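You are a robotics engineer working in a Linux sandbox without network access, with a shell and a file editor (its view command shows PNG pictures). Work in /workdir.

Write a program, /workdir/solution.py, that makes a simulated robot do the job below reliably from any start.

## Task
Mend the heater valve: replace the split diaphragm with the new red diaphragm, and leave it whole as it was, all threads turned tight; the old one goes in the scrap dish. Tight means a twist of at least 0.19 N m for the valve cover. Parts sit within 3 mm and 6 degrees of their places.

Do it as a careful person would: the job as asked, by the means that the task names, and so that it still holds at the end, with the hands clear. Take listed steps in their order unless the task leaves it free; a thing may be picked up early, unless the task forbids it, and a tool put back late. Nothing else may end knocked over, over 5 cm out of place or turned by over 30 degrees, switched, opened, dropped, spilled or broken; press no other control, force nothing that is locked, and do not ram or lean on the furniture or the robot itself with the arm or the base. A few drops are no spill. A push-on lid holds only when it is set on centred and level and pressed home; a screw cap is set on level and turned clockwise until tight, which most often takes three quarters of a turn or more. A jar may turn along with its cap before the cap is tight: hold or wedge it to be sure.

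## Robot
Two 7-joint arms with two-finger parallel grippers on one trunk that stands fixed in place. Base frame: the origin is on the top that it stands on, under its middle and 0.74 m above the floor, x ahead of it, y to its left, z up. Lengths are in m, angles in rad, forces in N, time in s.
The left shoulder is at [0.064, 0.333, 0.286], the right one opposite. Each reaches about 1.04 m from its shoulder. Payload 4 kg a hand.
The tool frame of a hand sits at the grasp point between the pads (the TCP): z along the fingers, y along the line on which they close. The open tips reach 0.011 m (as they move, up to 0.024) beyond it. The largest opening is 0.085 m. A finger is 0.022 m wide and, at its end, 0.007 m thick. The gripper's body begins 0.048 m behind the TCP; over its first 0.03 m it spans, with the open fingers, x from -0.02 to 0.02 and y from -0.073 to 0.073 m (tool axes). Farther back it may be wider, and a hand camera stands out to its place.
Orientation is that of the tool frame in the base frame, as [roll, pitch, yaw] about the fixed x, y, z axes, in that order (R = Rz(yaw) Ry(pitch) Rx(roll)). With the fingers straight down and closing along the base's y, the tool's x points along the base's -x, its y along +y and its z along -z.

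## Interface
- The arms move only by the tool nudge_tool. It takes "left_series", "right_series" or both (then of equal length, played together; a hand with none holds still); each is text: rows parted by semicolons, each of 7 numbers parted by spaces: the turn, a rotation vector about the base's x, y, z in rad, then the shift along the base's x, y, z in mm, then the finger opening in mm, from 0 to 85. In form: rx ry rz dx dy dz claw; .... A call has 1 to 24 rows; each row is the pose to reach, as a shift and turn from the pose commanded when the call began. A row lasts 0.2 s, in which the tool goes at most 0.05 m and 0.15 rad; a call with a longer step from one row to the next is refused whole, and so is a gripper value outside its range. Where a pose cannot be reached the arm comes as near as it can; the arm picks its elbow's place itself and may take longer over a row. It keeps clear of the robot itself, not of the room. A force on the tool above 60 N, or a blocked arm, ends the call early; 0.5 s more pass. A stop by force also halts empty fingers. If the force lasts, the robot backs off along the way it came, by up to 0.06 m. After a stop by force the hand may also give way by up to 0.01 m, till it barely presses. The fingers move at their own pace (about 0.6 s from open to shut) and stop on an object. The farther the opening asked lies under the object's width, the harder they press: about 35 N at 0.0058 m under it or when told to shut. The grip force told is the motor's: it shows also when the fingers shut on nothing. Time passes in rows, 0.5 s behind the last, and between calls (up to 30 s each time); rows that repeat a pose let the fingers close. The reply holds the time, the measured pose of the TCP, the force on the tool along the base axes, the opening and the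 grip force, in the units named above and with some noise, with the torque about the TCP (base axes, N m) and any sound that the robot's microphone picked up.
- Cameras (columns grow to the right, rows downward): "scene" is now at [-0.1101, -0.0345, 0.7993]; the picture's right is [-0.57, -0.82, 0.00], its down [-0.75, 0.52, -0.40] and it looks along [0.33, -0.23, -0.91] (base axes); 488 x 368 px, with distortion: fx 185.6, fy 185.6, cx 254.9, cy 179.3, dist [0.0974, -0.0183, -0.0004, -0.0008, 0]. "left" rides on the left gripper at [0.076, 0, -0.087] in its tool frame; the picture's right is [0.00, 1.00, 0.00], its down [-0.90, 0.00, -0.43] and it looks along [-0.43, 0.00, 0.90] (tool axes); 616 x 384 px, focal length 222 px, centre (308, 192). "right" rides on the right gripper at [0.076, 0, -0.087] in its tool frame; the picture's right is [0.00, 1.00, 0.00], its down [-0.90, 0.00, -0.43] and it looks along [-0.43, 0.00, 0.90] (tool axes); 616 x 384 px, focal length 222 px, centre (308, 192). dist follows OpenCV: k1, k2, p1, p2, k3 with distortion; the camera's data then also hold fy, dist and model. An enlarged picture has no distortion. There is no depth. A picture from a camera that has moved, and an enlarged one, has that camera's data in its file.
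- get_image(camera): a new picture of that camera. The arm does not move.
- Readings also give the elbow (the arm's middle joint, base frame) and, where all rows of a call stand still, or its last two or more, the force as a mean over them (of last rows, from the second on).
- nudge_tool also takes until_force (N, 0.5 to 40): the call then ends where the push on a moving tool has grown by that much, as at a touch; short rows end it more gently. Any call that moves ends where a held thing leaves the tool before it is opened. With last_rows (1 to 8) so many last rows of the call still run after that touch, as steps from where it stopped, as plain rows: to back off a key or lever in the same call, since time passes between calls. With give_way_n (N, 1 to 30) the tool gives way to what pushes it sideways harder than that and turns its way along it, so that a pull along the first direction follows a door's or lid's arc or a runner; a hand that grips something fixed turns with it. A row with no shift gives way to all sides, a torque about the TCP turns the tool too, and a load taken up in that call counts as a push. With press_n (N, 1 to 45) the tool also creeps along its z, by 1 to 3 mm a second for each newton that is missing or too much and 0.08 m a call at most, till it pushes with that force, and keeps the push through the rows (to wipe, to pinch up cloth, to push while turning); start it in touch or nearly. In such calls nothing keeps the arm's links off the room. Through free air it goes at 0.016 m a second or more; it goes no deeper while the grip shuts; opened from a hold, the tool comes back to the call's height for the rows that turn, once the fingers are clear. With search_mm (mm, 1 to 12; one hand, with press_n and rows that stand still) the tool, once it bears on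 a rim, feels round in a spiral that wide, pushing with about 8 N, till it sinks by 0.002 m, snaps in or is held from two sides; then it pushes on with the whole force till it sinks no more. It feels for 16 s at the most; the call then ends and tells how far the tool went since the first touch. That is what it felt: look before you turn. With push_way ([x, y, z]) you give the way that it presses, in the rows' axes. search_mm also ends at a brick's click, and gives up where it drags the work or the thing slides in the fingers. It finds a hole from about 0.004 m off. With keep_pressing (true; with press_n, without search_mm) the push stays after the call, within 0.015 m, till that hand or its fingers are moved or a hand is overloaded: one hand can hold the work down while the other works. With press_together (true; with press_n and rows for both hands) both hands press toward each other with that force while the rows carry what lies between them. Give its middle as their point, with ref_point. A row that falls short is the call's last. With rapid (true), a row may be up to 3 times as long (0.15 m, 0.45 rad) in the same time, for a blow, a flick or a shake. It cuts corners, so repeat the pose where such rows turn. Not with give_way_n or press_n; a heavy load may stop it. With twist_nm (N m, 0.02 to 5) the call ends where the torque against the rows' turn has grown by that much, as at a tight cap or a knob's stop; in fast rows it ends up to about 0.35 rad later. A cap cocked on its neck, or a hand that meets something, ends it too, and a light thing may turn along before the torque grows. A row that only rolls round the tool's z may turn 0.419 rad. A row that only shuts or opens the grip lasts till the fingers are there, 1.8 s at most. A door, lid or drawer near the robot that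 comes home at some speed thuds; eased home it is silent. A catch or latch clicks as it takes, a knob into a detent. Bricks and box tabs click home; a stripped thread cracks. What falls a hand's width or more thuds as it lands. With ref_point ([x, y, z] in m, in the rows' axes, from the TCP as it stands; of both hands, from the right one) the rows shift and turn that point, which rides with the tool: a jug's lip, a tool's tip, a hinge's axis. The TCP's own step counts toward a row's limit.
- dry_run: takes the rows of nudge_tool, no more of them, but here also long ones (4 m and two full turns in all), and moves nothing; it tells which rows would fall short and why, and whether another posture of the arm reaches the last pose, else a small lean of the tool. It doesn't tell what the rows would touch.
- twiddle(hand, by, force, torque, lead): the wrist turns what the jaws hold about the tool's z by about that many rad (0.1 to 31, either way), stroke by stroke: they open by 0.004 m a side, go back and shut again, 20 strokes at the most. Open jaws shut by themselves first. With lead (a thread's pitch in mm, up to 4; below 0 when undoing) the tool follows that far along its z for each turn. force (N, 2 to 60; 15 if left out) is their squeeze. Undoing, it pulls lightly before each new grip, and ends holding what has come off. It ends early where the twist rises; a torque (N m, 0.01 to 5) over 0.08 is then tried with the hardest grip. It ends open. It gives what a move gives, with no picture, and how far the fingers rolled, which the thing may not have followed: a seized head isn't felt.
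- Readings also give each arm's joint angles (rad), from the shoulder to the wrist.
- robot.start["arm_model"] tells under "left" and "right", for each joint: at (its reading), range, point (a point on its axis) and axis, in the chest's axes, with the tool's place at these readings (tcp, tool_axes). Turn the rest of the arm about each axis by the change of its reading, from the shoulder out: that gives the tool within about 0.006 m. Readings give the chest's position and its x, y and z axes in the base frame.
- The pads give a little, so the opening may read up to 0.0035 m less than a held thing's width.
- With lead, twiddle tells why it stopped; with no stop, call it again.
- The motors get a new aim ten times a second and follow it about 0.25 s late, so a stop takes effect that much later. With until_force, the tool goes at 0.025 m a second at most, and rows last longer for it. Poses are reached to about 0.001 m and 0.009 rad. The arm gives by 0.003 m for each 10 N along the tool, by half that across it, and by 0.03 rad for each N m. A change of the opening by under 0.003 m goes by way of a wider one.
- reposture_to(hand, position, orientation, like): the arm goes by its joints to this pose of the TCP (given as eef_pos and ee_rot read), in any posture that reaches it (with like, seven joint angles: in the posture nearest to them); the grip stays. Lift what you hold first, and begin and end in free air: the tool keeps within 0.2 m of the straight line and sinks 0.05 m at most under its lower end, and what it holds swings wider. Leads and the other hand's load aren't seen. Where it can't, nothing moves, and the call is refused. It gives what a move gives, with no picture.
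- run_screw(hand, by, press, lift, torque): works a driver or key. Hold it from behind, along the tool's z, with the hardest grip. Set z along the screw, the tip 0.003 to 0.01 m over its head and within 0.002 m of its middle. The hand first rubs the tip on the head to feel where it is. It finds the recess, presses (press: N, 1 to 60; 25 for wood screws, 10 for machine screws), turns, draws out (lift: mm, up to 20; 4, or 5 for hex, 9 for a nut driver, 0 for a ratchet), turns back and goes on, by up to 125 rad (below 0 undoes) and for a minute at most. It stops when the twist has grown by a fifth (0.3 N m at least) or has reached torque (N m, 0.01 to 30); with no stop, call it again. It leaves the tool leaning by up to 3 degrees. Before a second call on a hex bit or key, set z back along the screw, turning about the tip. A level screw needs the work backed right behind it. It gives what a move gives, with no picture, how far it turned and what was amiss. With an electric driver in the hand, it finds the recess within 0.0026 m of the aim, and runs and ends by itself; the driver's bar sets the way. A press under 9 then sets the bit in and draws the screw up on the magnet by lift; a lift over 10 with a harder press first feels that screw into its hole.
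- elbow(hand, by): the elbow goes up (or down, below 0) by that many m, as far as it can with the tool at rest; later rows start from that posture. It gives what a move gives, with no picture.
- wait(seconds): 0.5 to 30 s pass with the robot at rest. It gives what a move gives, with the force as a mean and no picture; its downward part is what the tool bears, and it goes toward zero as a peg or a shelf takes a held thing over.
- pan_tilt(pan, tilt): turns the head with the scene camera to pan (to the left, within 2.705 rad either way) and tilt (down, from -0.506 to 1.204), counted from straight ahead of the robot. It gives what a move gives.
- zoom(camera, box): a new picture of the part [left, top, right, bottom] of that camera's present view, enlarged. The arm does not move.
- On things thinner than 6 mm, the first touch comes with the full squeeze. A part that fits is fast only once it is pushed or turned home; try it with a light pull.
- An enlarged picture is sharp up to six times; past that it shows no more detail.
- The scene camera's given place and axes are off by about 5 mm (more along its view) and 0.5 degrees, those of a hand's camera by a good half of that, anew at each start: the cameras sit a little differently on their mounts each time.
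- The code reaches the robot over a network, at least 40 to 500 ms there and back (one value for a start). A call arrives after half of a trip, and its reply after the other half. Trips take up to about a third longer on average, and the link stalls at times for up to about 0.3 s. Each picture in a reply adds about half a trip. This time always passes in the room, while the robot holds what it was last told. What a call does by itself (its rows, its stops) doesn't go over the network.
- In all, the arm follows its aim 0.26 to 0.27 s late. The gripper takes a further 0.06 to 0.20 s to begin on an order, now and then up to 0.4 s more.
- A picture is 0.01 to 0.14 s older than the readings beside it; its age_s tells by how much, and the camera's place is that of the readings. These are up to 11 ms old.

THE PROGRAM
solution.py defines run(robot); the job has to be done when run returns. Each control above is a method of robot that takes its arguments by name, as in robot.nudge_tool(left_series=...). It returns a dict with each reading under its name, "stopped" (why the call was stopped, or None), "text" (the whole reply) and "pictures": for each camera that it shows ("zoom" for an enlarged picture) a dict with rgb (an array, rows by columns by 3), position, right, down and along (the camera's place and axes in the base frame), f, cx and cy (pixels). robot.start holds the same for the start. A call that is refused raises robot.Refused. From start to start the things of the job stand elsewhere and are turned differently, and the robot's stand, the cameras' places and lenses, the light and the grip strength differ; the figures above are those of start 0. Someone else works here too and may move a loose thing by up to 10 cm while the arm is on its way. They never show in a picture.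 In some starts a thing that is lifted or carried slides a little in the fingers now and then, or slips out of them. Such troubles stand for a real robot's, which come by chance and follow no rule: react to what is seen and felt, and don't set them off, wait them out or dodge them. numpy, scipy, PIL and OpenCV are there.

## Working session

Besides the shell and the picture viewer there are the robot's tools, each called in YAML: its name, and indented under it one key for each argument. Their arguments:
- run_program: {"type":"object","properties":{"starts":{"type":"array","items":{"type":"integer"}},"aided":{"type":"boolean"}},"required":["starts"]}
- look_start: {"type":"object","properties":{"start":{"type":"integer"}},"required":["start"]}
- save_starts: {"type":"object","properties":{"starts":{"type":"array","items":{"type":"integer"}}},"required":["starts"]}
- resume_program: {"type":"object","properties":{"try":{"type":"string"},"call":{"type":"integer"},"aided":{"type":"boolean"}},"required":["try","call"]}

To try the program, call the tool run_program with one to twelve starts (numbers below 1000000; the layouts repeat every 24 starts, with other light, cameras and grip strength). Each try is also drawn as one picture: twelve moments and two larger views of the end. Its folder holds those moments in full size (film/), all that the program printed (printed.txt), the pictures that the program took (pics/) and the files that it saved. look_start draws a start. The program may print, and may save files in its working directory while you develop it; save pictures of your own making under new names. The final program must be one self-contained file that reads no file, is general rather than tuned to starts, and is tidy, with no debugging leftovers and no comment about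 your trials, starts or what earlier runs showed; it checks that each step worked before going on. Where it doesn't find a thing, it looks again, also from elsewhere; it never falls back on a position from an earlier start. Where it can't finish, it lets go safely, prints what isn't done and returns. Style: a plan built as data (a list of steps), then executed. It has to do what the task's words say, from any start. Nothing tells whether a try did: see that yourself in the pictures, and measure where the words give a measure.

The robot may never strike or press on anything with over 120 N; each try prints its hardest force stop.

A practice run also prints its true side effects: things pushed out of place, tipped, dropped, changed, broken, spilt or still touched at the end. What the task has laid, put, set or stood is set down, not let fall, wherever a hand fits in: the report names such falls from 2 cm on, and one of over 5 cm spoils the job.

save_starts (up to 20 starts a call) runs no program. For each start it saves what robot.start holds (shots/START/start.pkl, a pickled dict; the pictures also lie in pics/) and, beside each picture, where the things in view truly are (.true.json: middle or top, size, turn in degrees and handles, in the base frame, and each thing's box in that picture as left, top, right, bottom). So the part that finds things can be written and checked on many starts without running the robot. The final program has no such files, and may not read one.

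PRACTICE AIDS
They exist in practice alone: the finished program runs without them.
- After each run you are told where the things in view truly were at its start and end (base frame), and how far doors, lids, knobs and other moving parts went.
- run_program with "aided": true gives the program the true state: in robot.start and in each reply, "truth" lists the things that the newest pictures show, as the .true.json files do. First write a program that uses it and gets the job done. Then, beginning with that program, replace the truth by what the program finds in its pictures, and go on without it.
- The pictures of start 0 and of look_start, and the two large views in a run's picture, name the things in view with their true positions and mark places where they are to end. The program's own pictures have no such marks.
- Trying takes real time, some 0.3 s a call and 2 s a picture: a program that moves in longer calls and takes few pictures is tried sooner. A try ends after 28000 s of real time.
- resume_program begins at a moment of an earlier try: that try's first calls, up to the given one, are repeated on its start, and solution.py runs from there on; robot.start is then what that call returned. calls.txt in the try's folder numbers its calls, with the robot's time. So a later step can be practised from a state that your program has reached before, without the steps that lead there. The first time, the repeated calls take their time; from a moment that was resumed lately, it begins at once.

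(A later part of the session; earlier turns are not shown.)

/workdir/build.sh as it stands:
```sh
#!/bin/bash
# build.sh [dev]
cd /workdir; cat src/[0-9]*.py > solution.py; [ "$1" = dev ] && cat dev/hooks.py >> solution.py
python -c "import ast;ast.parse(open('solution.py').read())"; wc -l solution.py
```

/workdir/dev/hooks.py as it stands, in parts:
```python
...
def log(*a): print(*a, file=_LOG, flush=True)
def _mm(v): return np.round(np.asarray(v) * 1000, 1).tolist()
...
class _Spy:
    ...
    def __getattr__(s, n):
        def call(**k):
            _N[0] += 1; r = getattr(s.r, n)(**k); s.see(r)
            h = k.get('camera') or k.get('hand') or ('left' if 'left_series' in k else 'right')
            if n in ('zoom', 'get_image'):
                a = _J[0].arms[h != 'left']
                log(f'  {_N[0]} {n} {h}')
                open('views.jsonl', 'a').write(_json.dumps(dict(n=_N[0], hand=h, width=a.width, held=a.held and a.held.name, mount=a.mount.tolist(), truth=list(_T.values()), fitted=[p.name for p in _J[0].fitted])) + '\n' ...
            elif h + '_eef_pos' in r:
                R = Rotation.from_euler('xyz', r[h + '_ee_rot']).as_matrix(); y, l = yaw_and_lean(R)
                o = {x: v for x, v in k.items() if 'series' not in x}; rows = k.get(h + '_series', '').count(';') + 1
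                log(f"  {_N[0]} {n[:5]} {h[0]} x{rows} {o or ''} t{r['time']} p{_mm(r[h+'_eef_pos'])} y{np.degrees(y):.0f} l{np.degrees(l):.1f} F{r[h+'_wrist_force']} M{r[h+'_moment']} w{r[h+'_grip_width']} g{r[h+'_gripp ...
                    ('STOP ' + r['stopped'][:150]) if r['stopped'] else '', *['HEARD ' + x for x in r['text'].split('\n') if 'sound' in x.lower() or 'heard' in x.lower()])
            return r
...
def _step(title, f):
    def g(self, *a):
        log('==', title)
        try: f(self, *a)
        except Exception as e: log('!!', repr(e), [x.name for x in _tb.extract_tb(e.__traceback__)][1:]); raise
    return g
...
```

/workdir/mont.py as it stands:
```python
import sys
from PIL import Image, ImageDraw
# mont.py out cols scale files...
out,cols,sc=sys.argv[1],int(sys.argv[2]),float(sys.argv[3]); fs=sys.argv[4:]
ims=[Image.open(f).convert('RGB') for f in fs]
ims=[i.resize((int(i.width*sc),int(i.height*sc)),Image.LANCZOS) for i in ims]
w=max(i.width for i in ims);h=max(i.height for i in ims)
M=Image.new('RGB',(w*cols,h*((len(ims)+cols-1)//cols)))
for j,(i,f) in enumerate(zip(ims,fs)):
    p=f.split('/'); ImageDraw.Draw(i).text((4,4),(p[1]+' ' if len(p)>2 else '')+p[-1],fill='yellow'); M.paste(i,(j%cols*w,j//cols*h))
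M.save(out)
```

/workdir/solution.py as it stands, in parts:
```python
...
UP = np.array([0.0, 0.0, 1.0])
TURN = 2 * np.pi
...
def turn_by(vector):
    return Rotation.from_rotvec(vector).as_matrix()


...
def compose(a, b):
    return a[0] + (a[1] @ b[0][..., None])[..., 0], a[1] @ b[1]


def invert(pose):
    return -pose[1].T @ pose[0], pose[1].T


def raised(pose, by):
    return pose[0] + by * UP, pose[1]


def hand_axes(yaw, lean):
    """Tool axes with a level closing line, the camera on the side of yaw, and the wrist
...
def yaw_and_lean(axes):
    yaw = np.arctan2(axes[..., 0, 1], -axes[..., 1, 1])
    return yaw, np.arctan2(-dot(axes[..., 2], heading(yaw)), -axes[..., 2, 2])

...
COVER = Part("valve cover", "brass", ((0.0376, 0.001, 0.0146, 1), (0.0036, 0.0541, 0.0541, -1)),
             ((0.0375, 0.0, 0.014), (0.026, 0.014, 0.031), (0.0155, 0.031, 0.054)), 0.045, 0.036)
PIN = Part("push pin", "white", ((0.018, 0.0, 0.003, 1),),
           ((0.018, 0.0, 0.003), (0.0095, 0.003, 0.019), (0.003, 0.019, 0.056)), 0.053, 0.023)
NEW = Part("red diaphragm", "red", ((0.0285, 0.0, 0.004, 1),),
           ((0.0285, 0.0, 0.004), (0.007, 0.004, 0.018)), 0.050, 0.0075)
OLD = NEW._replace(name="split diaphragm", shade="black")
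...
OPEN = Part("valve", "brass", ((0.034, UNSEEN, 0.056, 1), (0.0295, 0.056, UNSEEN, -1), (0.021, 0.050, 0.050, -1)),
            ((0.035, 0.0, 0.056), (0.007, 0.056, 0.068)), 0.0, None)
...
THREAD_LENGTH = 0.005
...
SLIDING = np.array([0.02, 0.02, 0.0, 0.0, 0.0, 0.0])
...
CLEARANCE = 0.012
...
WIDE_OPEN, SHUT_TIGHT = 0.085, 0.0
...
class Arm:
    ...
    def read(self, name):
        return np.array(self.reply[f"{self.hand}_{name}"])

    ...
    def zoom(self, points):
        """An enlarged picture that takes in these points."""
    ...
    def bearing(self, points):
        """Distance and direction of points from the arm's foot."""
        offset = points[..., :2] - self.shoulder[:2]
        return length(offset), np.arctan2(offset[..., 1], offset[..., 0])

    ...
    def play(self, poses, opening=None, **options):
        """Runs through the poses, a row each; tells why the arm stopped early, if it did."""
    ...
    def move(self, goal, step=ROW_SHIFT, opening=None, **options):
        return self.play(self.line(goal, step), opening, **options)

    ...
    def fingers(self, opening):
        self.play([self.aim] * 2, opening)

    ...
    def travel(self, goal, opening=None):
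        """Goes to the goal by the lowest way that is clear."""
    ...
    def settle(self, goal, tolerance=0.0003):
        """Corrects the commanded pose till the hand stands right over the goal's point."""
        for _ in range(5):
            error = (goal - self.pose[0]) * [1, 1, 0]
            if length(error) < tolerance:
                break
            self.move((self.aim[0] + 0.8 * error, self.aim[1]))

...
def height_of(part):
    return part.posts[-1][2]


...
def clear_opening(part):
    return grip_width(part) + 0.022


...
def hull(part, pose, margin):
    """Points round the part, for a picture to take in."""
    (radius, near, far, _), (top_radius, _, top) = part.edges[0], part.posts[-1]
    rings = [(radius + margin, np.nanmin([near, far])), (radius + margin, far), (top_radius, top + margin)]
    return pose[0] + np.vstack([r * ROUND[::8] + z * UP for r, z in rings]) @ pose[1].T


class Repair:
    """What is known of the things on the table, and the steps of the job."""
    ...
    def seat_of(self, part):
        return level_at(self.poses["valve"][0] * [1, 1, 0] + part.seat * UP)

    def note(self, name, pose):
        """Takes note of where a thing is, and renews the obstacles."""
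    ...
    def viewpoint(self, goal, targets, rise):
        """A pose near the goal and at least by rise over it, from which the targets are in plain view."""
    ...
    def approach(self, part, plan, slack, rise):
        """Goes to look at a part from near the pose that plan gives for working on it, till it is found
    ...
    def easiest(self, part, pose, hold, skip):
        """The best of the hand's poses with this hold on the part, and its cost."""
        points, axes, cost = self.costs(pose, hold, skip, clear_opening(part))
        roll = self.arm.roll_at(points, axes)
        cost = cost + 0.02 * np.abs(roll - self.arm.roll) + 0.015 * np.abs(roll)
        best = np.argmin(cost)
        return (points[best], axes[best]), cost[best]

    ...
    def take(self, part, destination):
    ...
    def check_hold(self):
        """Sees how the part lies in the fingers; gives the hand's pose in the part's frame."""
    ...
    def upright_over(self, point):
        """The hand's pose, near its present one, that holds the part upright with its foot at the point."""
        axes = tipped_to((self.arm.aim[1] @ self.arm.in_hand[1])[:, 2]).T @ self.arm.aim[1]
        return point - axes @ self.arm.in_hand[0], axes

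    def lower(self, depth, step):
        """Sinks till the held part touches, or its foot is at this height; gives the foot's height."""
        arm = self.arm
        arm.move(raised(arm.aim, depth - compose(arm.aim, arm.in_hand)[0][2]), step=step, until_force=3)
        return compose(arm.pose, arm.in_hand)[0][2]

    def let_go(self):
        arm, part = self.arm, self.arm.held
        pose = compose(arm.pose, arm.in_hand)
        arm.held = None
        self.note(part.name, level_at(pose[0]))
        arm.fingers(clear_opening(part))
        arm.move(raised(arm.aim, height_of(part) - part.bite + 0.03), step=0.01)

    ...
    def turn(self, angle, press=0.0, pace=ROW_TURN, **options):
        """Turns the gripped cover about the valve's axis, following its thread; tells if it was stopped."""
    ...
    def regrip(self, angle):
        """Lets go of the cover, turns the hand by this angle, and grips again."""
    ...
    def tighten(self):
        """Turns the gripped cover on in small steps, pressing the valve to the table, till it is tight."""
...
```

```bash
cd /workdir; sed -n 312,380p src/50_job.py; cat dev/vis.py dev/data.py dev/t_geo.py; ls runs/014_start36 runs/014_start36/pics | head -80
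```

```text
    # -- putting

    def upright_over(self, point):
        """The hand's pose, near its present one, that holds the part upright with its foot at the point."""
        axes = tipped_to((self.arm.aim[1] @ self.arm.in_hand[1])[:, 2]).T @ self.arm.aim[1]
        return point - axes @ self.arm.in_hand[0], axes

    def lower(self, depth, step):
        """Sinks till the held part touches, or its foot is at this height; gives the foot's height."""
        arm = self.arm
        arm.move(raised(arm.aim, depth - compose(arm.aim, arm.in_hand)[0][2]), step=step, until_force=3)
        return compose(arm.pose, arm.in_hand)[0][2]

    def let_go(self):
        arm, part = self.arm, self.arm.held
        pose = compose(arm.pose, arm.in_hand)
        arm.held = None
        self.note(part.name, level_at(pose[0]))
        arm.fingers(clear_opening(part))
        arm.move(raised(arm.aim, height_of(part) - part.bite + 0.03), step=0.01)

    def set_down(self, floor, skip):
        """Sets the held part down with its foot at this point."""
        arm, part = self.arm, self.arm.held
        goal, _ = self.easiest(part, level_at(floor), invert(arm.in_hand), skip)
        arm.travel(raised(goal, CARRY_HEIGHT - floor[2]))
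        self.check_hold()
        goal = self.upright_over(floor)
        if arm.move(raised(goal, 0.008), step=0.005, until_force=4) or self.lower(floor[2] - 0.006, 0.001) > floor[2] + 0.004:
            raise Trouble(f"the {part.name} met something before the place where it was to stand")
        self.let_go()

    def free_place(self):
        """A bare, level place near the valve, clear of all things, that the hand can get at."""
        arm, part = self.arm, self.arm.held
        room = sum(ndimage.distance_transform_edt(self.surface == height) for height in SURFACES.values()) * CELL
        places = (GRID + np.nan_to_num(self.surface)[..., None] * UP)[::4, ::4]
        spare = room[::4, ::4] - part.posts[0][0]
        places, spare = places[spare > 0.012], spare[spare > 0.012]
        apart = self.room.distance(places) - part.posts[0][0]
        cost = (length(places - self.poses["valve"][0]) + 4 * np.maximum(0.035 - spare, 0)
                + 4 * np.maximum(0.075 - apart, 0) + np.where(apart < 0.03, np.inf, 0))
        best = np.argsort(cost)[:60]
        best = best[np.isfinite(cost[best])]
        if not len(best):
            raise Trouble(f"no free place for the {part.name} is seen")
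        hold = invert(arm.in_hand)
        return places[min(best, key=lambda k: cost[k] + self.easiest(part, level_at(places[k]), hold, ())[1])]

    def set_aside(self):
        self.look()
        self.set_down(self.free_place(), ())

    def insert(self, part, plan):
        """Lowers the held part onto its seat in the valve, trying a little aside if it catches."""
        arm = self.arm
        top = self.room.things["valve"][-1][4]
        sunk = part.seat + (THREAD_LENGTH if part is COVER else 0)
        rise = top + CLEARANCE + 0.006 - part.seat
        self.check_hold()
        arm.travel(raised(self.approach(OPEN, plan, SLIDING, rise), rise))
        for miss in [np.zeros(3), np.zeros(3), *(0.0008 * ROUND[::24])]:
            self.check_hold()
            goal = self.upright_over(self.seat_of(part)[0] * [1, 1, 0] + miss + (top + 0.003) * UP)
            arm.move(goal, step=0.006)
            arm.settle(goal[0])
            if self.lower(sunk - 0.004, 0.002 if part is COVER else 0.001) < sunk + 0.002:
                return
            arm.move(raised(goal, 0.006), step=0.006)
import sys; sys.path.insert(0,'/workdir/dev')
from data import *
exec(''.join(open(f'/workdir/src/{n}.py').read() for n in('00_head','10_parts','20_vision')))
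CAM=(np.array([0.076,0,-0.087]),np.array([[0,1,0],[-0.9024,0,-0.4308],[-0.4308,0,0.9024]]).T)
def mk(p,opening=0.085,mount=None):
    if isinstance(p,str): p=pic(p)
    cam=(np.array(p['position']),np.array([p['right'],p['down'],p['along']]).T)
    tool=compose(cam,invert(CAM)); v=View(p,np.zeros(6) if mount is None else mount,{'fingers':(tool,finger_boxes(opening))}); v.tool=tool
    return v
def draw(v,part,pose,im=None,reach=0.001):
    im=v.rgb.astype(np.uint8).copy() if im is None else im
    o=v.outline(part,pose,reach)
    for r,n,f,s in part.edges:
        for z in(n,f):
            if np.isfinite(z):
                for p in v.project(pose[0]+(r*ROUND+z*UP)[::2]@pose[1].T)[0]: cv2.circle(im,tuple(np.clip(p,-1e4,1e4).astype(int)),0,(0,0,255),-1)
    e=v.misfit(o,pose)
    for p,x in zip(o.pixels,e): cv2.circle(im,tuple(p.astype(int)),1,(0,255,0) if abs(x)<0.0004 else (255,0,255),-1)
    return im
def masked(v,im=None):
    im=v.rgb.astype(np.uint8).copy() if im is None else im
    H,W=im.shape[:2]; u,w=np.meshgrid(np.arange(W)+.5,np.arange(H)+.5); p,R=v.camera
    rays=np.stack([(u-v.centre[0])/v.focal,(w-v.centre[1])/v.focal,0*u+1],-1)@R.T
    m=hidden(p,p+rays,v.screens); c,_=cv2.findContours(m.astype(np.uint8),cv2.RETR_LIST,cv2.CHAIN_APPROX_NONE); cv2.drawContours(im,c,-1,(255,255,0),1); return im
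I3=np.eye(3)
import json,glob,os,pickle,numpy as np
from PIL import Image
np.set_printoptions(precision=4,suppress=True,linewidth=200)
def pic(path):
    d=json.load(open(path[:-4]+'.json')); d['rgb']=np.array(Image.open(path).convert('RGB')); return d
LAY={}
def layout(s):
    s%=24
    if s not in LAY:
        T={}
        for c in('scene','left','right'):
            for t in json.load(open(f'/workdir/shots/{s}/pics/000_{c}.true.json'))['things']: T[t['name']]=t
        for f in glob.glob(f'/workdir/runs/013_start{s+24}/printed.txt'):
            l=open(f).read().strip().split('\n')[-1]
            if l.startswith('TRUTH'):
                for k,v in json.loads(l[6:]).items(): T.setdefault(k,v)
        LAY[s]=T
    return LAY[s]
def start(s): return pickle.load(open(f'/workdir/shots/{s}/start.pkl','rb'))
def proj(v,P):
    d=np.asarray(P)-v['position']; z=d@v['along']
    return np.stack([v['cx']+v['f']*(d@v['right'])/z, v['cy']+v['f']*(d@v['down'])/z],-1), z
def sheet(ims,cols,out='/tmp/m.png',scale=1.0):
    import cv2
    ims=[cv2.resize(i,None,fx=scale,fy=scale,interpolation=cv2.INTER_AREA) if scale!=1 else i for i in ims]
    h=max(i.shape[0] for i in ims); w=max(i.shape[1] for i in ims)
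    M=np.zeros((h*((len(ims)+cols-1)//cols),w*cols,3),np.uint8)
    for j,i in enumerate(ims):
        if i.ndim==2: i=np.dstack([i]*3)
        M[j//cols*h:j//cols*h+i.shape[0],j%cols*w:j%cols*w+i.shape[1]]=i
    Image.fromarray(M).save(out)
from vis import *
D=[]
for s in (24,25,27,28,30,31,32,33,35):
    V=np.array(layout(s)['heater valve']['centre'])*[1,1,0]
    vs=[mk(f) for f in sorted(glob.glob(f'/workdir/runs/013_start{s}/pics/*zoom.png'))]
    m,pose,e=calibrate(vs,(V,I3))
    for v in vs: v.mount=m
    D.append((V,vs,[v.outline(VALVE,pose,0.001) for v in vs],m,pose))
g0=np.array([0.0375,0.045,0.059,0.0375,0.003,0.108])
def res(x):
    g=g0+x[:6]*1e-3; out=[x[:6]/5]
    for i,(V,vs,os_,_,_) in enumerate(D):
        p=x[6+8*i:14+8*i]; out+=[p[:3]/2.5,p[3:6]/4,p[6:]/0.3]
        for v,o in zip(vs,os_):
            d=unit(o.local*[1,1,0]); z=o.local[:,2]
            L=np.where((z>0.1)[:,None],d*g[4]+g[5]*UP,np.where((z<0.05)[:,None],d*g[0]+g[1]*UP,d*g[3]+g[2]*UP))
            e=v.misfit(o._replace(local=L),(V+np.append(p[6:],0)*1e-3,I3),p[:6]*1e-3)/0.0002
            out.append(np.sign(e)*np.sqrt(np.log1p(e*e)))
    return np.concatenate(out)
x0=np.concatenate([np.zeros(6)]+[np.r_[m*1e3,(p[0]-V)[:2]*1e3] for V,_,_,m,p in D])
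r=least_squares(res,x0); print((g0*1e3+r.x[:6]).round(2)); print(r.x[6:].reshape(-1,8).round(1))
print(np.sqrt(np.diag(np.linalg.inv(r.jac.T@r.jac)))[:6])
runs/014_start36:
calls.txt
film
film.png
log.txt
pics
printed.txt
solution.py
views.jsonl

runs/014_start36/pics:
000_left.json
000_left.png
000_right.json
000_right.png
000_scene.json
000_scene.png
005_left.json
005_left.png
007_right.json
007_right.png
010_left.json
010_left.png
012_right.json
012_right.png
015_left.json
015_left.png
017_right.json
017_right.png
020_zoom.json
020_zoom.png
022_zoom.json
022_zoom.png
025_zoom.json
025_zoom.png
027_zoom.json
027_zoom.png
030_zoom.json
030_zoom.png
033_zoom.json
033_zoom.png
036_zoom.json
036_zoom.png
094_left.json
094_left.png
097_zoom.json
097_zoom.png
104_zoom.json
104_zoom.png
107_zoom.json
107_zoom.png
117_left.json
117_left.png
120_zoom.json
120_zoom.png
128_zoom.json
128_zoom.png
131_zoom.json
131_zoom.png
142_left.json
142_left.png
144_zoom.json
144_zoom.png
151_zoom.json
151_zoom.png
155_zoom.json
155_zoom.png
160_zoom.json
160_zoom.png
162_zoom.json
162_zoom.png
164_zoom.json
164_zoom.png
174_zoom.json
174_zoom.png
179_zoom.json
179_zoom.png
189_zoom.json
189_zoom.png
195_zoom.json
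```

```bash
cd /workdir; grep -E "^==|^!!|fit |zoom|calibrate|lower" runs/014_start36/log.txt | cut -c1-170 | head -120
```

```text
== look over the table
== check the hand's camera
  16 zoom left
    fit valve  q0.78 at[327.9, 202.1, -2.8] tilt0.0 err[1.9, -0.9, -2.8] T0 
  18 zoom left
    fit valve  q0.79 at[327.0, 201.3, -2.8] tilt0.0 err[1.0, -1.7, -2.8] T0 
  20 zoom left
    fit valve  q0.87 at[326.6, 203.5, -2.3] tilt0.0 err[0.6, 0.5, -2.3] T0 
  22 zoom left
    fit valve  q0.75 at[324.0, 202.6, -2.7] tilt0.0 err[-2.0, -0.4, -2.7] T0 
  24 zoom left
    fit valve  q0.80 at[324.4, 203.8, -2.1] tilt0.0 err[-1.6, 0.8, -2.1] T0 
    fit valve  q0.78 at[327.9, 202.1, -2.8] tilt0.0 err[1.9, -0.9, -2.8] T0 
    fit valve  q0.79 at[327.0, 201.3, -2.8] tilt0.0 err[1.0, -1.7, -2.8] T0 
    fit valve  q0.87 at[326.6, 203.5, -2.3] tilt0.0 err[0.6, 0.5, -2.3] T0 
    fit valve  q0.75 at[324.0, 202.6, -2.7] tilt0.0 err[-2.0, -0.4, -2.7] T0 
    fit valve  q0.80 at[324.4, 203.8, -2.1] tilt0.0 err[-1.6, 0.8, -2.1] T0 
    calibrate [1.0, 2.6, -2.1, 6.8, 3.3, -0.2] [325.5, 202.1, 0.0] 0.1
== unscrew the cover
  26 zoom left
    fit valve  q0.78 at[325.4, 202.2, 0.0] tilt0.0 err[-0.6, -0.8, 0.0] T0 
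  29 zoom left
    fit valve cover  q0.77 at[325.4, 202.0, 45.0] tilt0.0 err[-0.6, -1.0, 0.0] T0 
== put the cover aside
  77 zoom left
    fit valve cover hand q0.98 at[453.9, 333.2, 69.4] tilt0.4 err[-0.1, -0.8, -0.6] T0 inhand[-1.2, -0.2, 57.8] a0.2
    lower -0.006 -> 0.0002274076080996737 0.0s
== put the push pin aside
  83 zoom left
    fit valve  q0.41 at[325.8, 201.8, 0.0] tilt0.0 err[0.8, -1.2, 0.0] T0 
    fit valve  q0.73 at[325.5, 202.8, 0.0] tilt0.0 err[0.5, -0.2, 0.0] T0 
  86 zoom left
    fit push pin  q0.87 at[324.8, 201.6, 53.0] tilt0.0 err[-0.2, -1.4, -0.0] T0 
  97 zoom left
    fit push pin hand q1.00 at[582.1, 336.4, 72.0] tilt1.9 err[0.1, 0.4, 3.0] T0 inhand[3.0, -0.1, 42.5] a2.5
    lower -0.006 -> 0.0033963963612489018 0.0s
== lay the split diaphragm in the scrap dish
  104 zoom left
    fit valve  q0.62 at[324.6, 203.0, 0.0] tilt0.0 err[-0.4, 0.0, 0.0] T0 
  107 zoom left
    fit split diaphragm  q0.56 at[322.4, 199.0, 50.0] tilt0.0 err[-3.6, -4.0, 0.0] T0 
  119 zoom left
    fit split diaphragm hand q0.97 at[130.7, 177.3, 69.9] tilt0.0 err[-3.3, 1.3, -1.1] T1 inhand[10.3, 0.5, 32.8] a20.8
    lower -0.002 -> 0.002909363998696582 0.0s
== fit the red diaphragm
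  125 zoom left
    fit red diaphragm  q1.00 at[507.5, 201.0, 6.6] tilt1.5 err[-1.5, -1.0, -1.4] T0 
  128 zoom left
    fit red diaphragm  q1.00 at[506.9, 200.9, 6.6] tilt1.5 err[-2.1, -1.1, -1.4] T0 
  133 zoom left
    fit red diaphragm hand q1.00 at[507.2, 200.7, 70.3] tilt0.9 err[-1.8, -1.3, -1.7] T0 inhand[-0.1, 0.2, 31.3] a-0.8
  135 zoom left
    fit valve  q0.53 at[324.9, 202.7, 0.0] tilt0.0 err[-0.1, -0.3, 0.0] T0 
    fit valve  q0.56 at[325.0, 201.7, 0.0] tilt0.0 err[0.0, -1.3, 0.0] T0 
  137 zoom left
    fit red diaphragm hand q0.98 at[325.6, 201.9, 74.9] tilt0.7 err[-1.4, -1.1, -1.1] T1 inhand[0.1, 0.2, 30.1] a-0.2
    lower 0.046 -> 0.05375548558282654 0.0s
  146 zoom left
    fit red diaphragm hand q1.00 at[325.2, 202.4, 65.4] tilt0.3 err[-1.8, -0.6, -0.6] T1 inhand[0.5, 0.4, 30.2] a0.2
    lower 0.046 -> 0.05357202858844397 0.0s
  151 zoom left
    fit red diaphragm hand q1.00 at[325.4, 202.2, 65.6] tilt0.1 err[-1.6, -0.8, -0.4] T2 inhand[0.6, 0.1, 30.4] a0.2
    lower 0.046 -> 0.05510245620197424 0.0s
  160 zoom left
    fit red diaphragm hand q1.00 at[325.1, 202.0, 65.3] tilt0.1 err[-1.9, -1.0, -0.7] T2 inhand[0.7, 0.5, 30.1] a0.2
    lower 0.046 -> 0.05008484960800745 0.0s
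  165 zoom left
    fit red diaphragm  q0.94 at[324.5, 202.3, 49.8] tilt3.7 err[-1.5, -0.7, -0.2] T0 
!! Trouble('the red diaphragm does not sit right') ['fit_in']
== fit the red diaphragm
  169 zoom left
    fit red diaphragm  q0.96 at[324.4, 202.6, 49.9] tilt3.7 err[-1.6, -0.4, -0.1] T0 
  171 zoom left
    fit red diaphragm  q0.88 at[325.3, 202.9, 51.9] tilt5.1 err[-0.7, -0.1, 1.9] T0 
    fit red diaphragm  q0.86 at[325.3, 202.9, 51.9] tilt5.1 err[-0.7, -0.1, 1.9] T0 
  174 zoom left
    fit red diaphragm  q1.00 at[325.2, 202.6, 51.9] tilt5.1 err[-0.8, -0.4, 1.9] T0 
  178 zoom left
    fit red diaphragm hand q0.98 at[325.0, 201.6, 69.8] tilt3.6 err[0.0, -1.4, -1.2] T1 inhand[-1.9, -0.8, 32.9] a-2.3
  180 zoom left
    fit valve  q0.59 at[324.7, 202.3, 0.0] tilt0.0 err[-0.3, -0.7, 0.0] T0 
    fit valve  q0.58 at[325.7, 202.2, 0.0] tilt0.0 err[0.7, -0.8, 0.0] T0 
  182 zoom left
    fit red diaphragm hand q0.98 at[323.7, 202.5, 72.7] tilt0.2 err[-0.3, -2.5, -1.3] T4 inhand[-1.8, -1.0, 33.4] a-2.3
    lower 0.046 -> 0.05396814831566711 0.0s
  190 zoom left
    fit red diaphragm hand q1.00 at[325.4, 203.5, 66.2] tilt0.5 err[0.4, -1.5, -0.8] T3 inhand[-1.1, -0.6, 33.4] a-2.0
    lower 0.046 -> 0.05186063753030179 0.0s
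  195 zoom left
    fit red diaphragm  q0.94 at[325.1, 202.5, 50.8] tilt3.7 err[0.1, -0.5, 0.8] T0 
!! Trouble('the red diaphragm does not sit right') ['fit_in']
== fit the red diaphragm
  199 zoom left
    fit red diaphragm  q0.94 at[324.9, 202.5, 51.5] tilt4.4 err[-0.1, -0.5, 1.5] T0 
  202 zoom left
    fit red diaphragm  q0.89 at[324.9, 202.6, 51.4] tilt4.4 err[-0.1, -0.4, 1.4] T0 
    fit red diaphragm  q0.90 at[324.9, 202.6, 51.4] tilt4.3 err[-0.1, -0.4, 1.4] T0 
  205 zoom left
    fit red diaphragm  q0.85 at[325.2, 203.0, 51.4] tilt4.3 err[0.2, -0.0, 1.4] T0 
  211 zoom left
    fit red diaphragm hand q0.97 at[326.7, 201.9, 70.9] tilt4.3 err[0.7, -0.1, -0.1] T1 inhand[-0.2, -0.9, 32.2] a0.6
  213 zoom left
    fit valve  q0.63 at[324.9, 201.5, 0.0] tilt0.0 err[-0.1, -1.5, 0.0] T0 
  215 zoom left
    fit red diaphragm hand q0.95 at[325.3, 202.2, 74.2] tilt1.0 err[1.3, 0.2, -0.8] T5 inhand[-0.4, -0.9, 32.7] a0.1
    lower 0.046 -> 0.052017595872267786 0.0s
  224 zoom left
    fit red diaphragm hand q0.98 at[324.3, 201.0, 66.3] tilt1.3 err[1.3, -0.0, -0.7] T4 inhand[-0.3, -1.1, 32.9] a1.4
    lower 0.046 -> 0.05369143669315374 0.0s
  233 zoom left
    fit red diaphragm hand q0.98 at[324.9, 201.6, 65.2] tilt1.1 err[0.9, -0.4, -1.8] T3 inhand[-0.2, -0.8, 33.2] a2.2
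    lower 0.046 -> 0.05337570987500928 0.0s
  242 zoom left
    fit red diaphragm hand q0.97 at[326.0, 201.3, 65.7] tilt0.4 err[1.0, -0.7, -1.3] T3 inhand[-0.1, -0.9, 33.0] a2.5
    lower 0.046 -> 0.05374882591388799 0.0s
  251 zoom left
    fit red diaphragm hand q0.97 at[324.0, 202.4, 65.5] tilt0.6 err[1.0, -0.6, -1.5] T2 inhand[0.0, -0.6, 32.9] a2.9
    lower 0.046 -> 0.05450762799044822 0.0s
  260 zoom left
    fit red diaphragm hand q0.95 at[323.8, 201.7, 65.8] tilt0.5 err[1.8, 0.7, -1.2] T2 inhand[-0.2, -0.4, 32.7] a3.5
```

```bash
cd /workdir; ls runs/014_start36/pics/*zoom.png | xargs -n1 basename | tr '\n' ' '; cd runs/014_start36/pics; python /workdir/mont.py /tmp/m.png 3 0.85 104_zoom.png 107_zoom.png 120_zoom.png 128_zoom.png 131_zoom.png 144_zoom.png 151_zoom.png 155_zoom.png 162_zoom.png 164_zoom.png 174_zoom.png 195_zoom.png; cat 104_zoom.json; head -c 900 ../views.jsonl
```

```text
020_zoom.png 022_zoom.png 025_zoom.png 027_zoom.png 030_zoom.png 033_zoom.png 036_zoom.png 097_zoom.png 104_zoom.png 107_zoom.png 120_zoom.png 128_zoom.png 131_zoom.png 144_zoom.png 151_zoom.png 155_zoom.png 160_zoom.png 162_zoom.png 164_zoom.png 174_zoom.png 179_zoom.png 189_zoom.png 195_zoom.png 199_zoom.png 201_zoom.png 204_zoom.png 209_zoom.png 211_zoom.png 213_zoom.png 221_zoom.png 227_zoom.png 231_zoom.png 235_zoom.png 238_zoom.png 244_zoom.png 246_zoom.png 248_zoom.png 258_zoom.png 267_zoom.png 277_zoom.png 286_zoom.png 296_zoom.png 306_zoom.png 308_zoom.png 310_zoom.png 320_zoom.png 324_zoom.png 335_zoom.png {"position": [0.3634, 0.269, 0.2492], "right": [0.867, -0.4983, 0.0031], "down": [-0.4499, -0.7801, 0.4348], "along": [-0.2142, -0.3783, -0.9006], "f": 860.9, "cx": 308.0, "cy": 271.5, "age_s": 0.07}{"n": 4, "hand": "left", "width": 0.085, "held": null, "mount": [0.0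, 0.0, 0.0, 0.0, 0.0, 0.0], "truth": [{"name": "heater valve", "centre": [0.326, 0.203, 0.028], "size": [0.12, 0.09, 0.056], "yaw": 151.0, "tilt": 0, "foot_top_z": [0.0, 0.056]}, {"name": "red diaphragm", "centre": [0.509, 0.202, 0.017], "size": [0.057, 0.057, 0.018], "yaw": 7.0, "tilt": 0, "foot_top_z": [0.008, 0.026]}, {"name": "push pin", "centre": [0.326, 0.203, 0.081], "size": [0.036, 0.036, 0.056], "yaw": 151.0, "tilt": 0, "foot_top_z": [0.053, 0.109]}, {"name": "valve cover", "centre": [0.326, 0.203, 0.072], "size": [0.075, 0.075, 0.054], "yaw": 151.0, "tilt": 0, "foot_top_z": [0.045, 0.099]}, {"name": "scrap", "top": [0.13, 0.176, 0.004], "size": [0.104, 0.104], "yaw": -164.0}, {"name": "heater valve leaflet", "centre": [0.357, -0.107, 0.133], "size": [0.42, 0.193, 0.265], "yaw": -169.0, "tilt": 0, "foot_top_z": 
```

View /tmp/m.png

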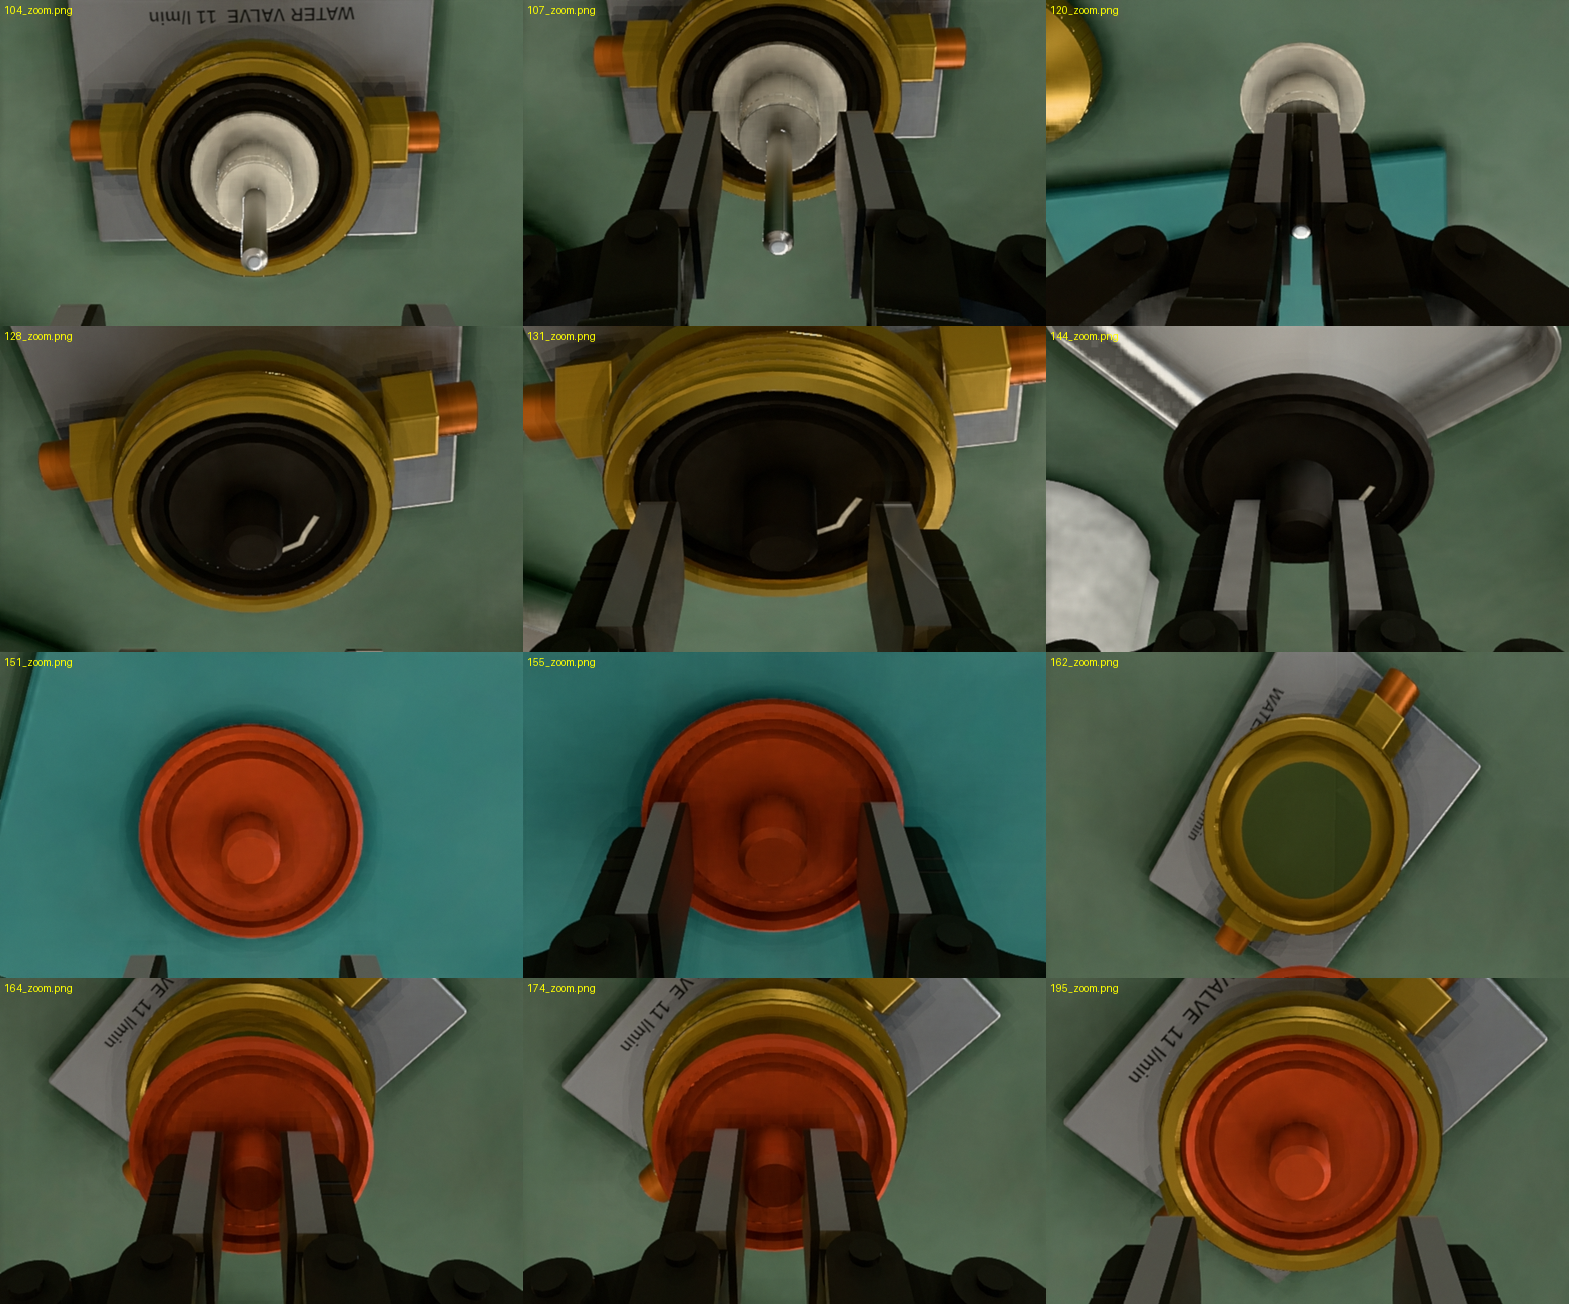

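```bash
cd /workdir; cat > dev/exp1.py <<'EOF'

# ======== experiment: photo tours and insertion probes
def tour(self, part, tag):
    arm = self.arm; pose = self.poses[part.name]; side = np.copysign(1, arm.roll)
    for roll, rise, lean in ((1.7, 0.07, 0.0), (0.8, 0.06, 0.45), (0.0, 0.13, 0.0), (-0.9, 0.07, 0.25), (-1.7, 0.07, 0.0)):
        yaw = arm.bearing(pose[0])[1] + side * roll
        base = pose[0] + (0.056 if part is OPEN else 0) * UP
        goal = (base + 0.035 * UP, hand_axes(yaw, lean))
        try:
            arm.travel(self.viewpoint(goal, hull(part, pose, 0.01), rise), WIDE_OPEN)
        except Trouble as t:
            log('tour', t); continue
        _TAG[0] = tag; arm.zoom(hull(part, pose, 0.015)); _TAG[0] = ''
def probe(self, part, misses):
    arm = self.arm
    self.take(part, 'valve')
    plan = (lambda: self.stroke(invert(arm.in_hand), -1)[0]) if part is COVER else (lambda: self.easiest(part, self.seat_of(part), invert(arm.in_hand), ["valve"])[0])
    top = self.room.things["valve"][-1][4]
    sunk = part.seat + (THREAD_LENGTH if part is COVER else 0)
    rise = top + CLEARANCE + 0.006 - part.seat
    self.check_hold()
    arm.travel(raised(self.approach(OPEN, plan, SLIDING, rise), rise))
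    self.note('valve', _V[0])
    for k, miss in enumerate(misses):
        _TAG[0] = 'hand ' + part.name; self.check_hold(); _TAG[0] = ''
        yaw = yaw_and_lean(arm.aim[1])[0]
        m = turn_by(yaw * UP) @ np.array([*miss, 0]) / 1000
        goal = self.upright_over(self.seat_of(part)[0] * [1, 1, 0] + m + (top + 0.003) * UP)
        log('  PROBE', part.name, miss, _mm(m))
        arm.move(goal, step=0.006); arm.settle(goal[0])
        h = self.lower(sunk - 0.004, 0.002 if part is COVER else 0.001)
        log('  foot', _mm(compose(arm.pose, arm.in_hand)[0]))
        if h > sunk + 0.0015:
            arm.play([arm.aim] * 4, press_n=6, search_mm=4, push_way=[0, 0, -1]); arm.aim = arm.pose
            log('  TEXT', arm.reply['text'][:420].replace('\n', ' | '))
            log('  foot', _mm(compose(arm.pose, arm.in_hand)[0]))
        _TAG[0] = 'down ' + part.name; arm.zoom(hull(part, compose(arm.pose, arm.in_hand), 0.015)); _TAG[0] = ''
        log('  truth', [(n, _T[n]['centre'], _T[n]['tilt']) for n in ('heater valve', part.name)])
        if k < len(misses) - 1:
            arm.move(raised(goal, 0.006), step=0.004)
    if part is not COVER:
        self.let_go(); self.fitted.append(part); self.note(part.name, self.seat_of(part))
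_V = []
def keep(self): _V.append(self.poses['valve'])
def back(self): self.note('valve', _V[0])
_close = Repair.close_on
def close_on(self, part, goal):
    if part in (OLD, PIN) and part in self.fitted:
        arm, pose = self.arm, self.poses[part.name]
        arm.travel(raised(goal, height_of(part) - part.bite + 0.03), clear_opening(part))
        arm.move(goal, step=0.005, until_force=8); arm.settle(goal[0], 0.0005); arm.fingers(SHUT_TIGHT); return pose
    return _close(self, part, goal)
Repair.close_on = close_on
def finish(self):
    arm = self.arm
    angle = self.stroke(invert(arm.in_hand), -1)[1]
    arm.held, self.turned = None, 0.0
    self.fitted.append(COVER); self.note(COVER.name, self.seat_of(COVER))
    for stroke in range(round(4 * TURN / angle)):
        if stroke: self.regrip(angle)
        if self.turn(-angle, press=4, twist_nm=0.12): return self.tighten()
P = PLAN
PLAN = P[:2] + [('keep', keep)] + P[2:4] + [('tour', tour, OPEN, 'valve pin'), ('tour', tour, COVER, 'cover'), P[4], ('tour', tour, PIN, 'pin'), ('tour', tour, OPEN, 'valve old'), P[5],
    ('tour', tour, OLD, 'old'), ('tour', tour, OPEN, 'valve empty'), ('tour', tour, NEW, 'red'),
    ('probe red', _step('probe red', probe), NEW, [(0, 0), (2, 0), (0, 2), (-2.5, -1), (0, 0)]), ('tour', tour, OPEN, 'valve red'),
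    ('probe pin', _step('probe pin', probe), PIN, [(0, 0), (2, 0), (0, 2), (-2.5, -1), (0, 0)]),
    ('probe cover', _step('probe cover', probe), COVER, [(0, 0), (2, 0), (0, 2), (0, 0)]), ('finish', _step('finish', finish)), P[-1]]
ATTEMPTS = 1
EOF
python - <<'EOF'
import re
s=open('/workdir/dev/hooks.py').read()
s=s.replace("_J = []\n","_J = []; _TAG = ['']\n").replace("dict(n=_N[0],","dict(n=_N[0], tag=_TAG[0], valve=_J[0].poses['valve'][0].tolist() if 'valve' in _J[0].poses else None, in_hand=a.held and [x.tolist() for x in a.in_hand], tool=[x.tolist() for x in a.pose],")
open('/workdir/dev/hooks.py','w').write(s)
EOF
./build.sh dev; cat dev/exp1.py >> solution.py; python -c "import ast;ast.parse(open('solution.py').read())"; head -30 runs/014_start36/calls.txt | cut -c1-150
```

```text
1392 solution.py
1 1.5 s nudge_tool
2 2.8 s nudge_tool
3 5.7 s nudge_tool
4 5.9 s get_image
5 8.8 s nudge_tool
6 8.9 s get_image
7 12.6 s nudge_tool
8 12.7 s get_image
9 16.4 s nudge_tool
10 16.5 s get_image
11 20.2 s nudge_tool
12 20.4 s get_image
13 24.1 s nudge_tool
14 24.2 s get_image
15 38.9 s nudge_tool
16 39.1 s zoom
17 41.1 s nudge_tool
18 41.3 s zoom
19 45.3 s nudge_tool
20 45.5 s zoom
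21 49.5 s nudge_tool
22 49.7 s zoom
23 52.3 s nudge_tool
24 52.5 s zoom
25 58.4 s nudge_tool
26 58.5 s zoom
27 60.3 s nudge_tool
28 63.0 s nudge_tool
29 63.1 s zoom
30 64.2 s nudge_tool
```

run_program:
  starts: [36]
  aided: true

```text
start 36: the program ran to its end; ended at 686 s after 366 calls; force stops 0; side effects: none; picture: runs/015_start36/film.png
truly, at the start (base frame, m): heater valve middle [0.326, 0.203, 0.028], turned 151.0 degrees; red diaphragm middle [0.509, 0.202, 0.017], turned 7.0 degrees; push pin middle [0.326, 0.203, 0.081], turned 151.0 degrees; valve cover middle [0.326, 0.203, 0.072], turned 151.0 degrees; scrap top [0.13, 0.176, 0.004], turned -164.0 degrees; heater valve leaflet middle [0.357, -0.107, 0.133], turned -169.0 degrees; repair mat middle [0.54, 0.175, 0.004], turned 180.0 degrees; scrap dish middle [0.13, 0.176, 0.01], turned -164.0 degrees
truly, at the end (base frame, m): heater valve middle [0.318, 0.205, 0.028], turned 150.0 degrees; valve cover middle [0.318, 0.205, 0.077], turned 175.0 degrees; split diaphragm middle [0.133, 0.177, 0.013], turned 61.0 degrees; scrap top [0.13, 0.176, 0.004], turned -164.0 degrees; scrap dish middle [0.13, 0.176, 0.01], turned -164.0 degrees; repair mat middle [0.54, 0.175, 0.004], turned 180.0 degrees; heater valve leaflet middle [0.357, -0.107, 0.133], turned -169.0 degrees
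finish: the fingers did not get the cover
Not done: finish; take the hand clear
```

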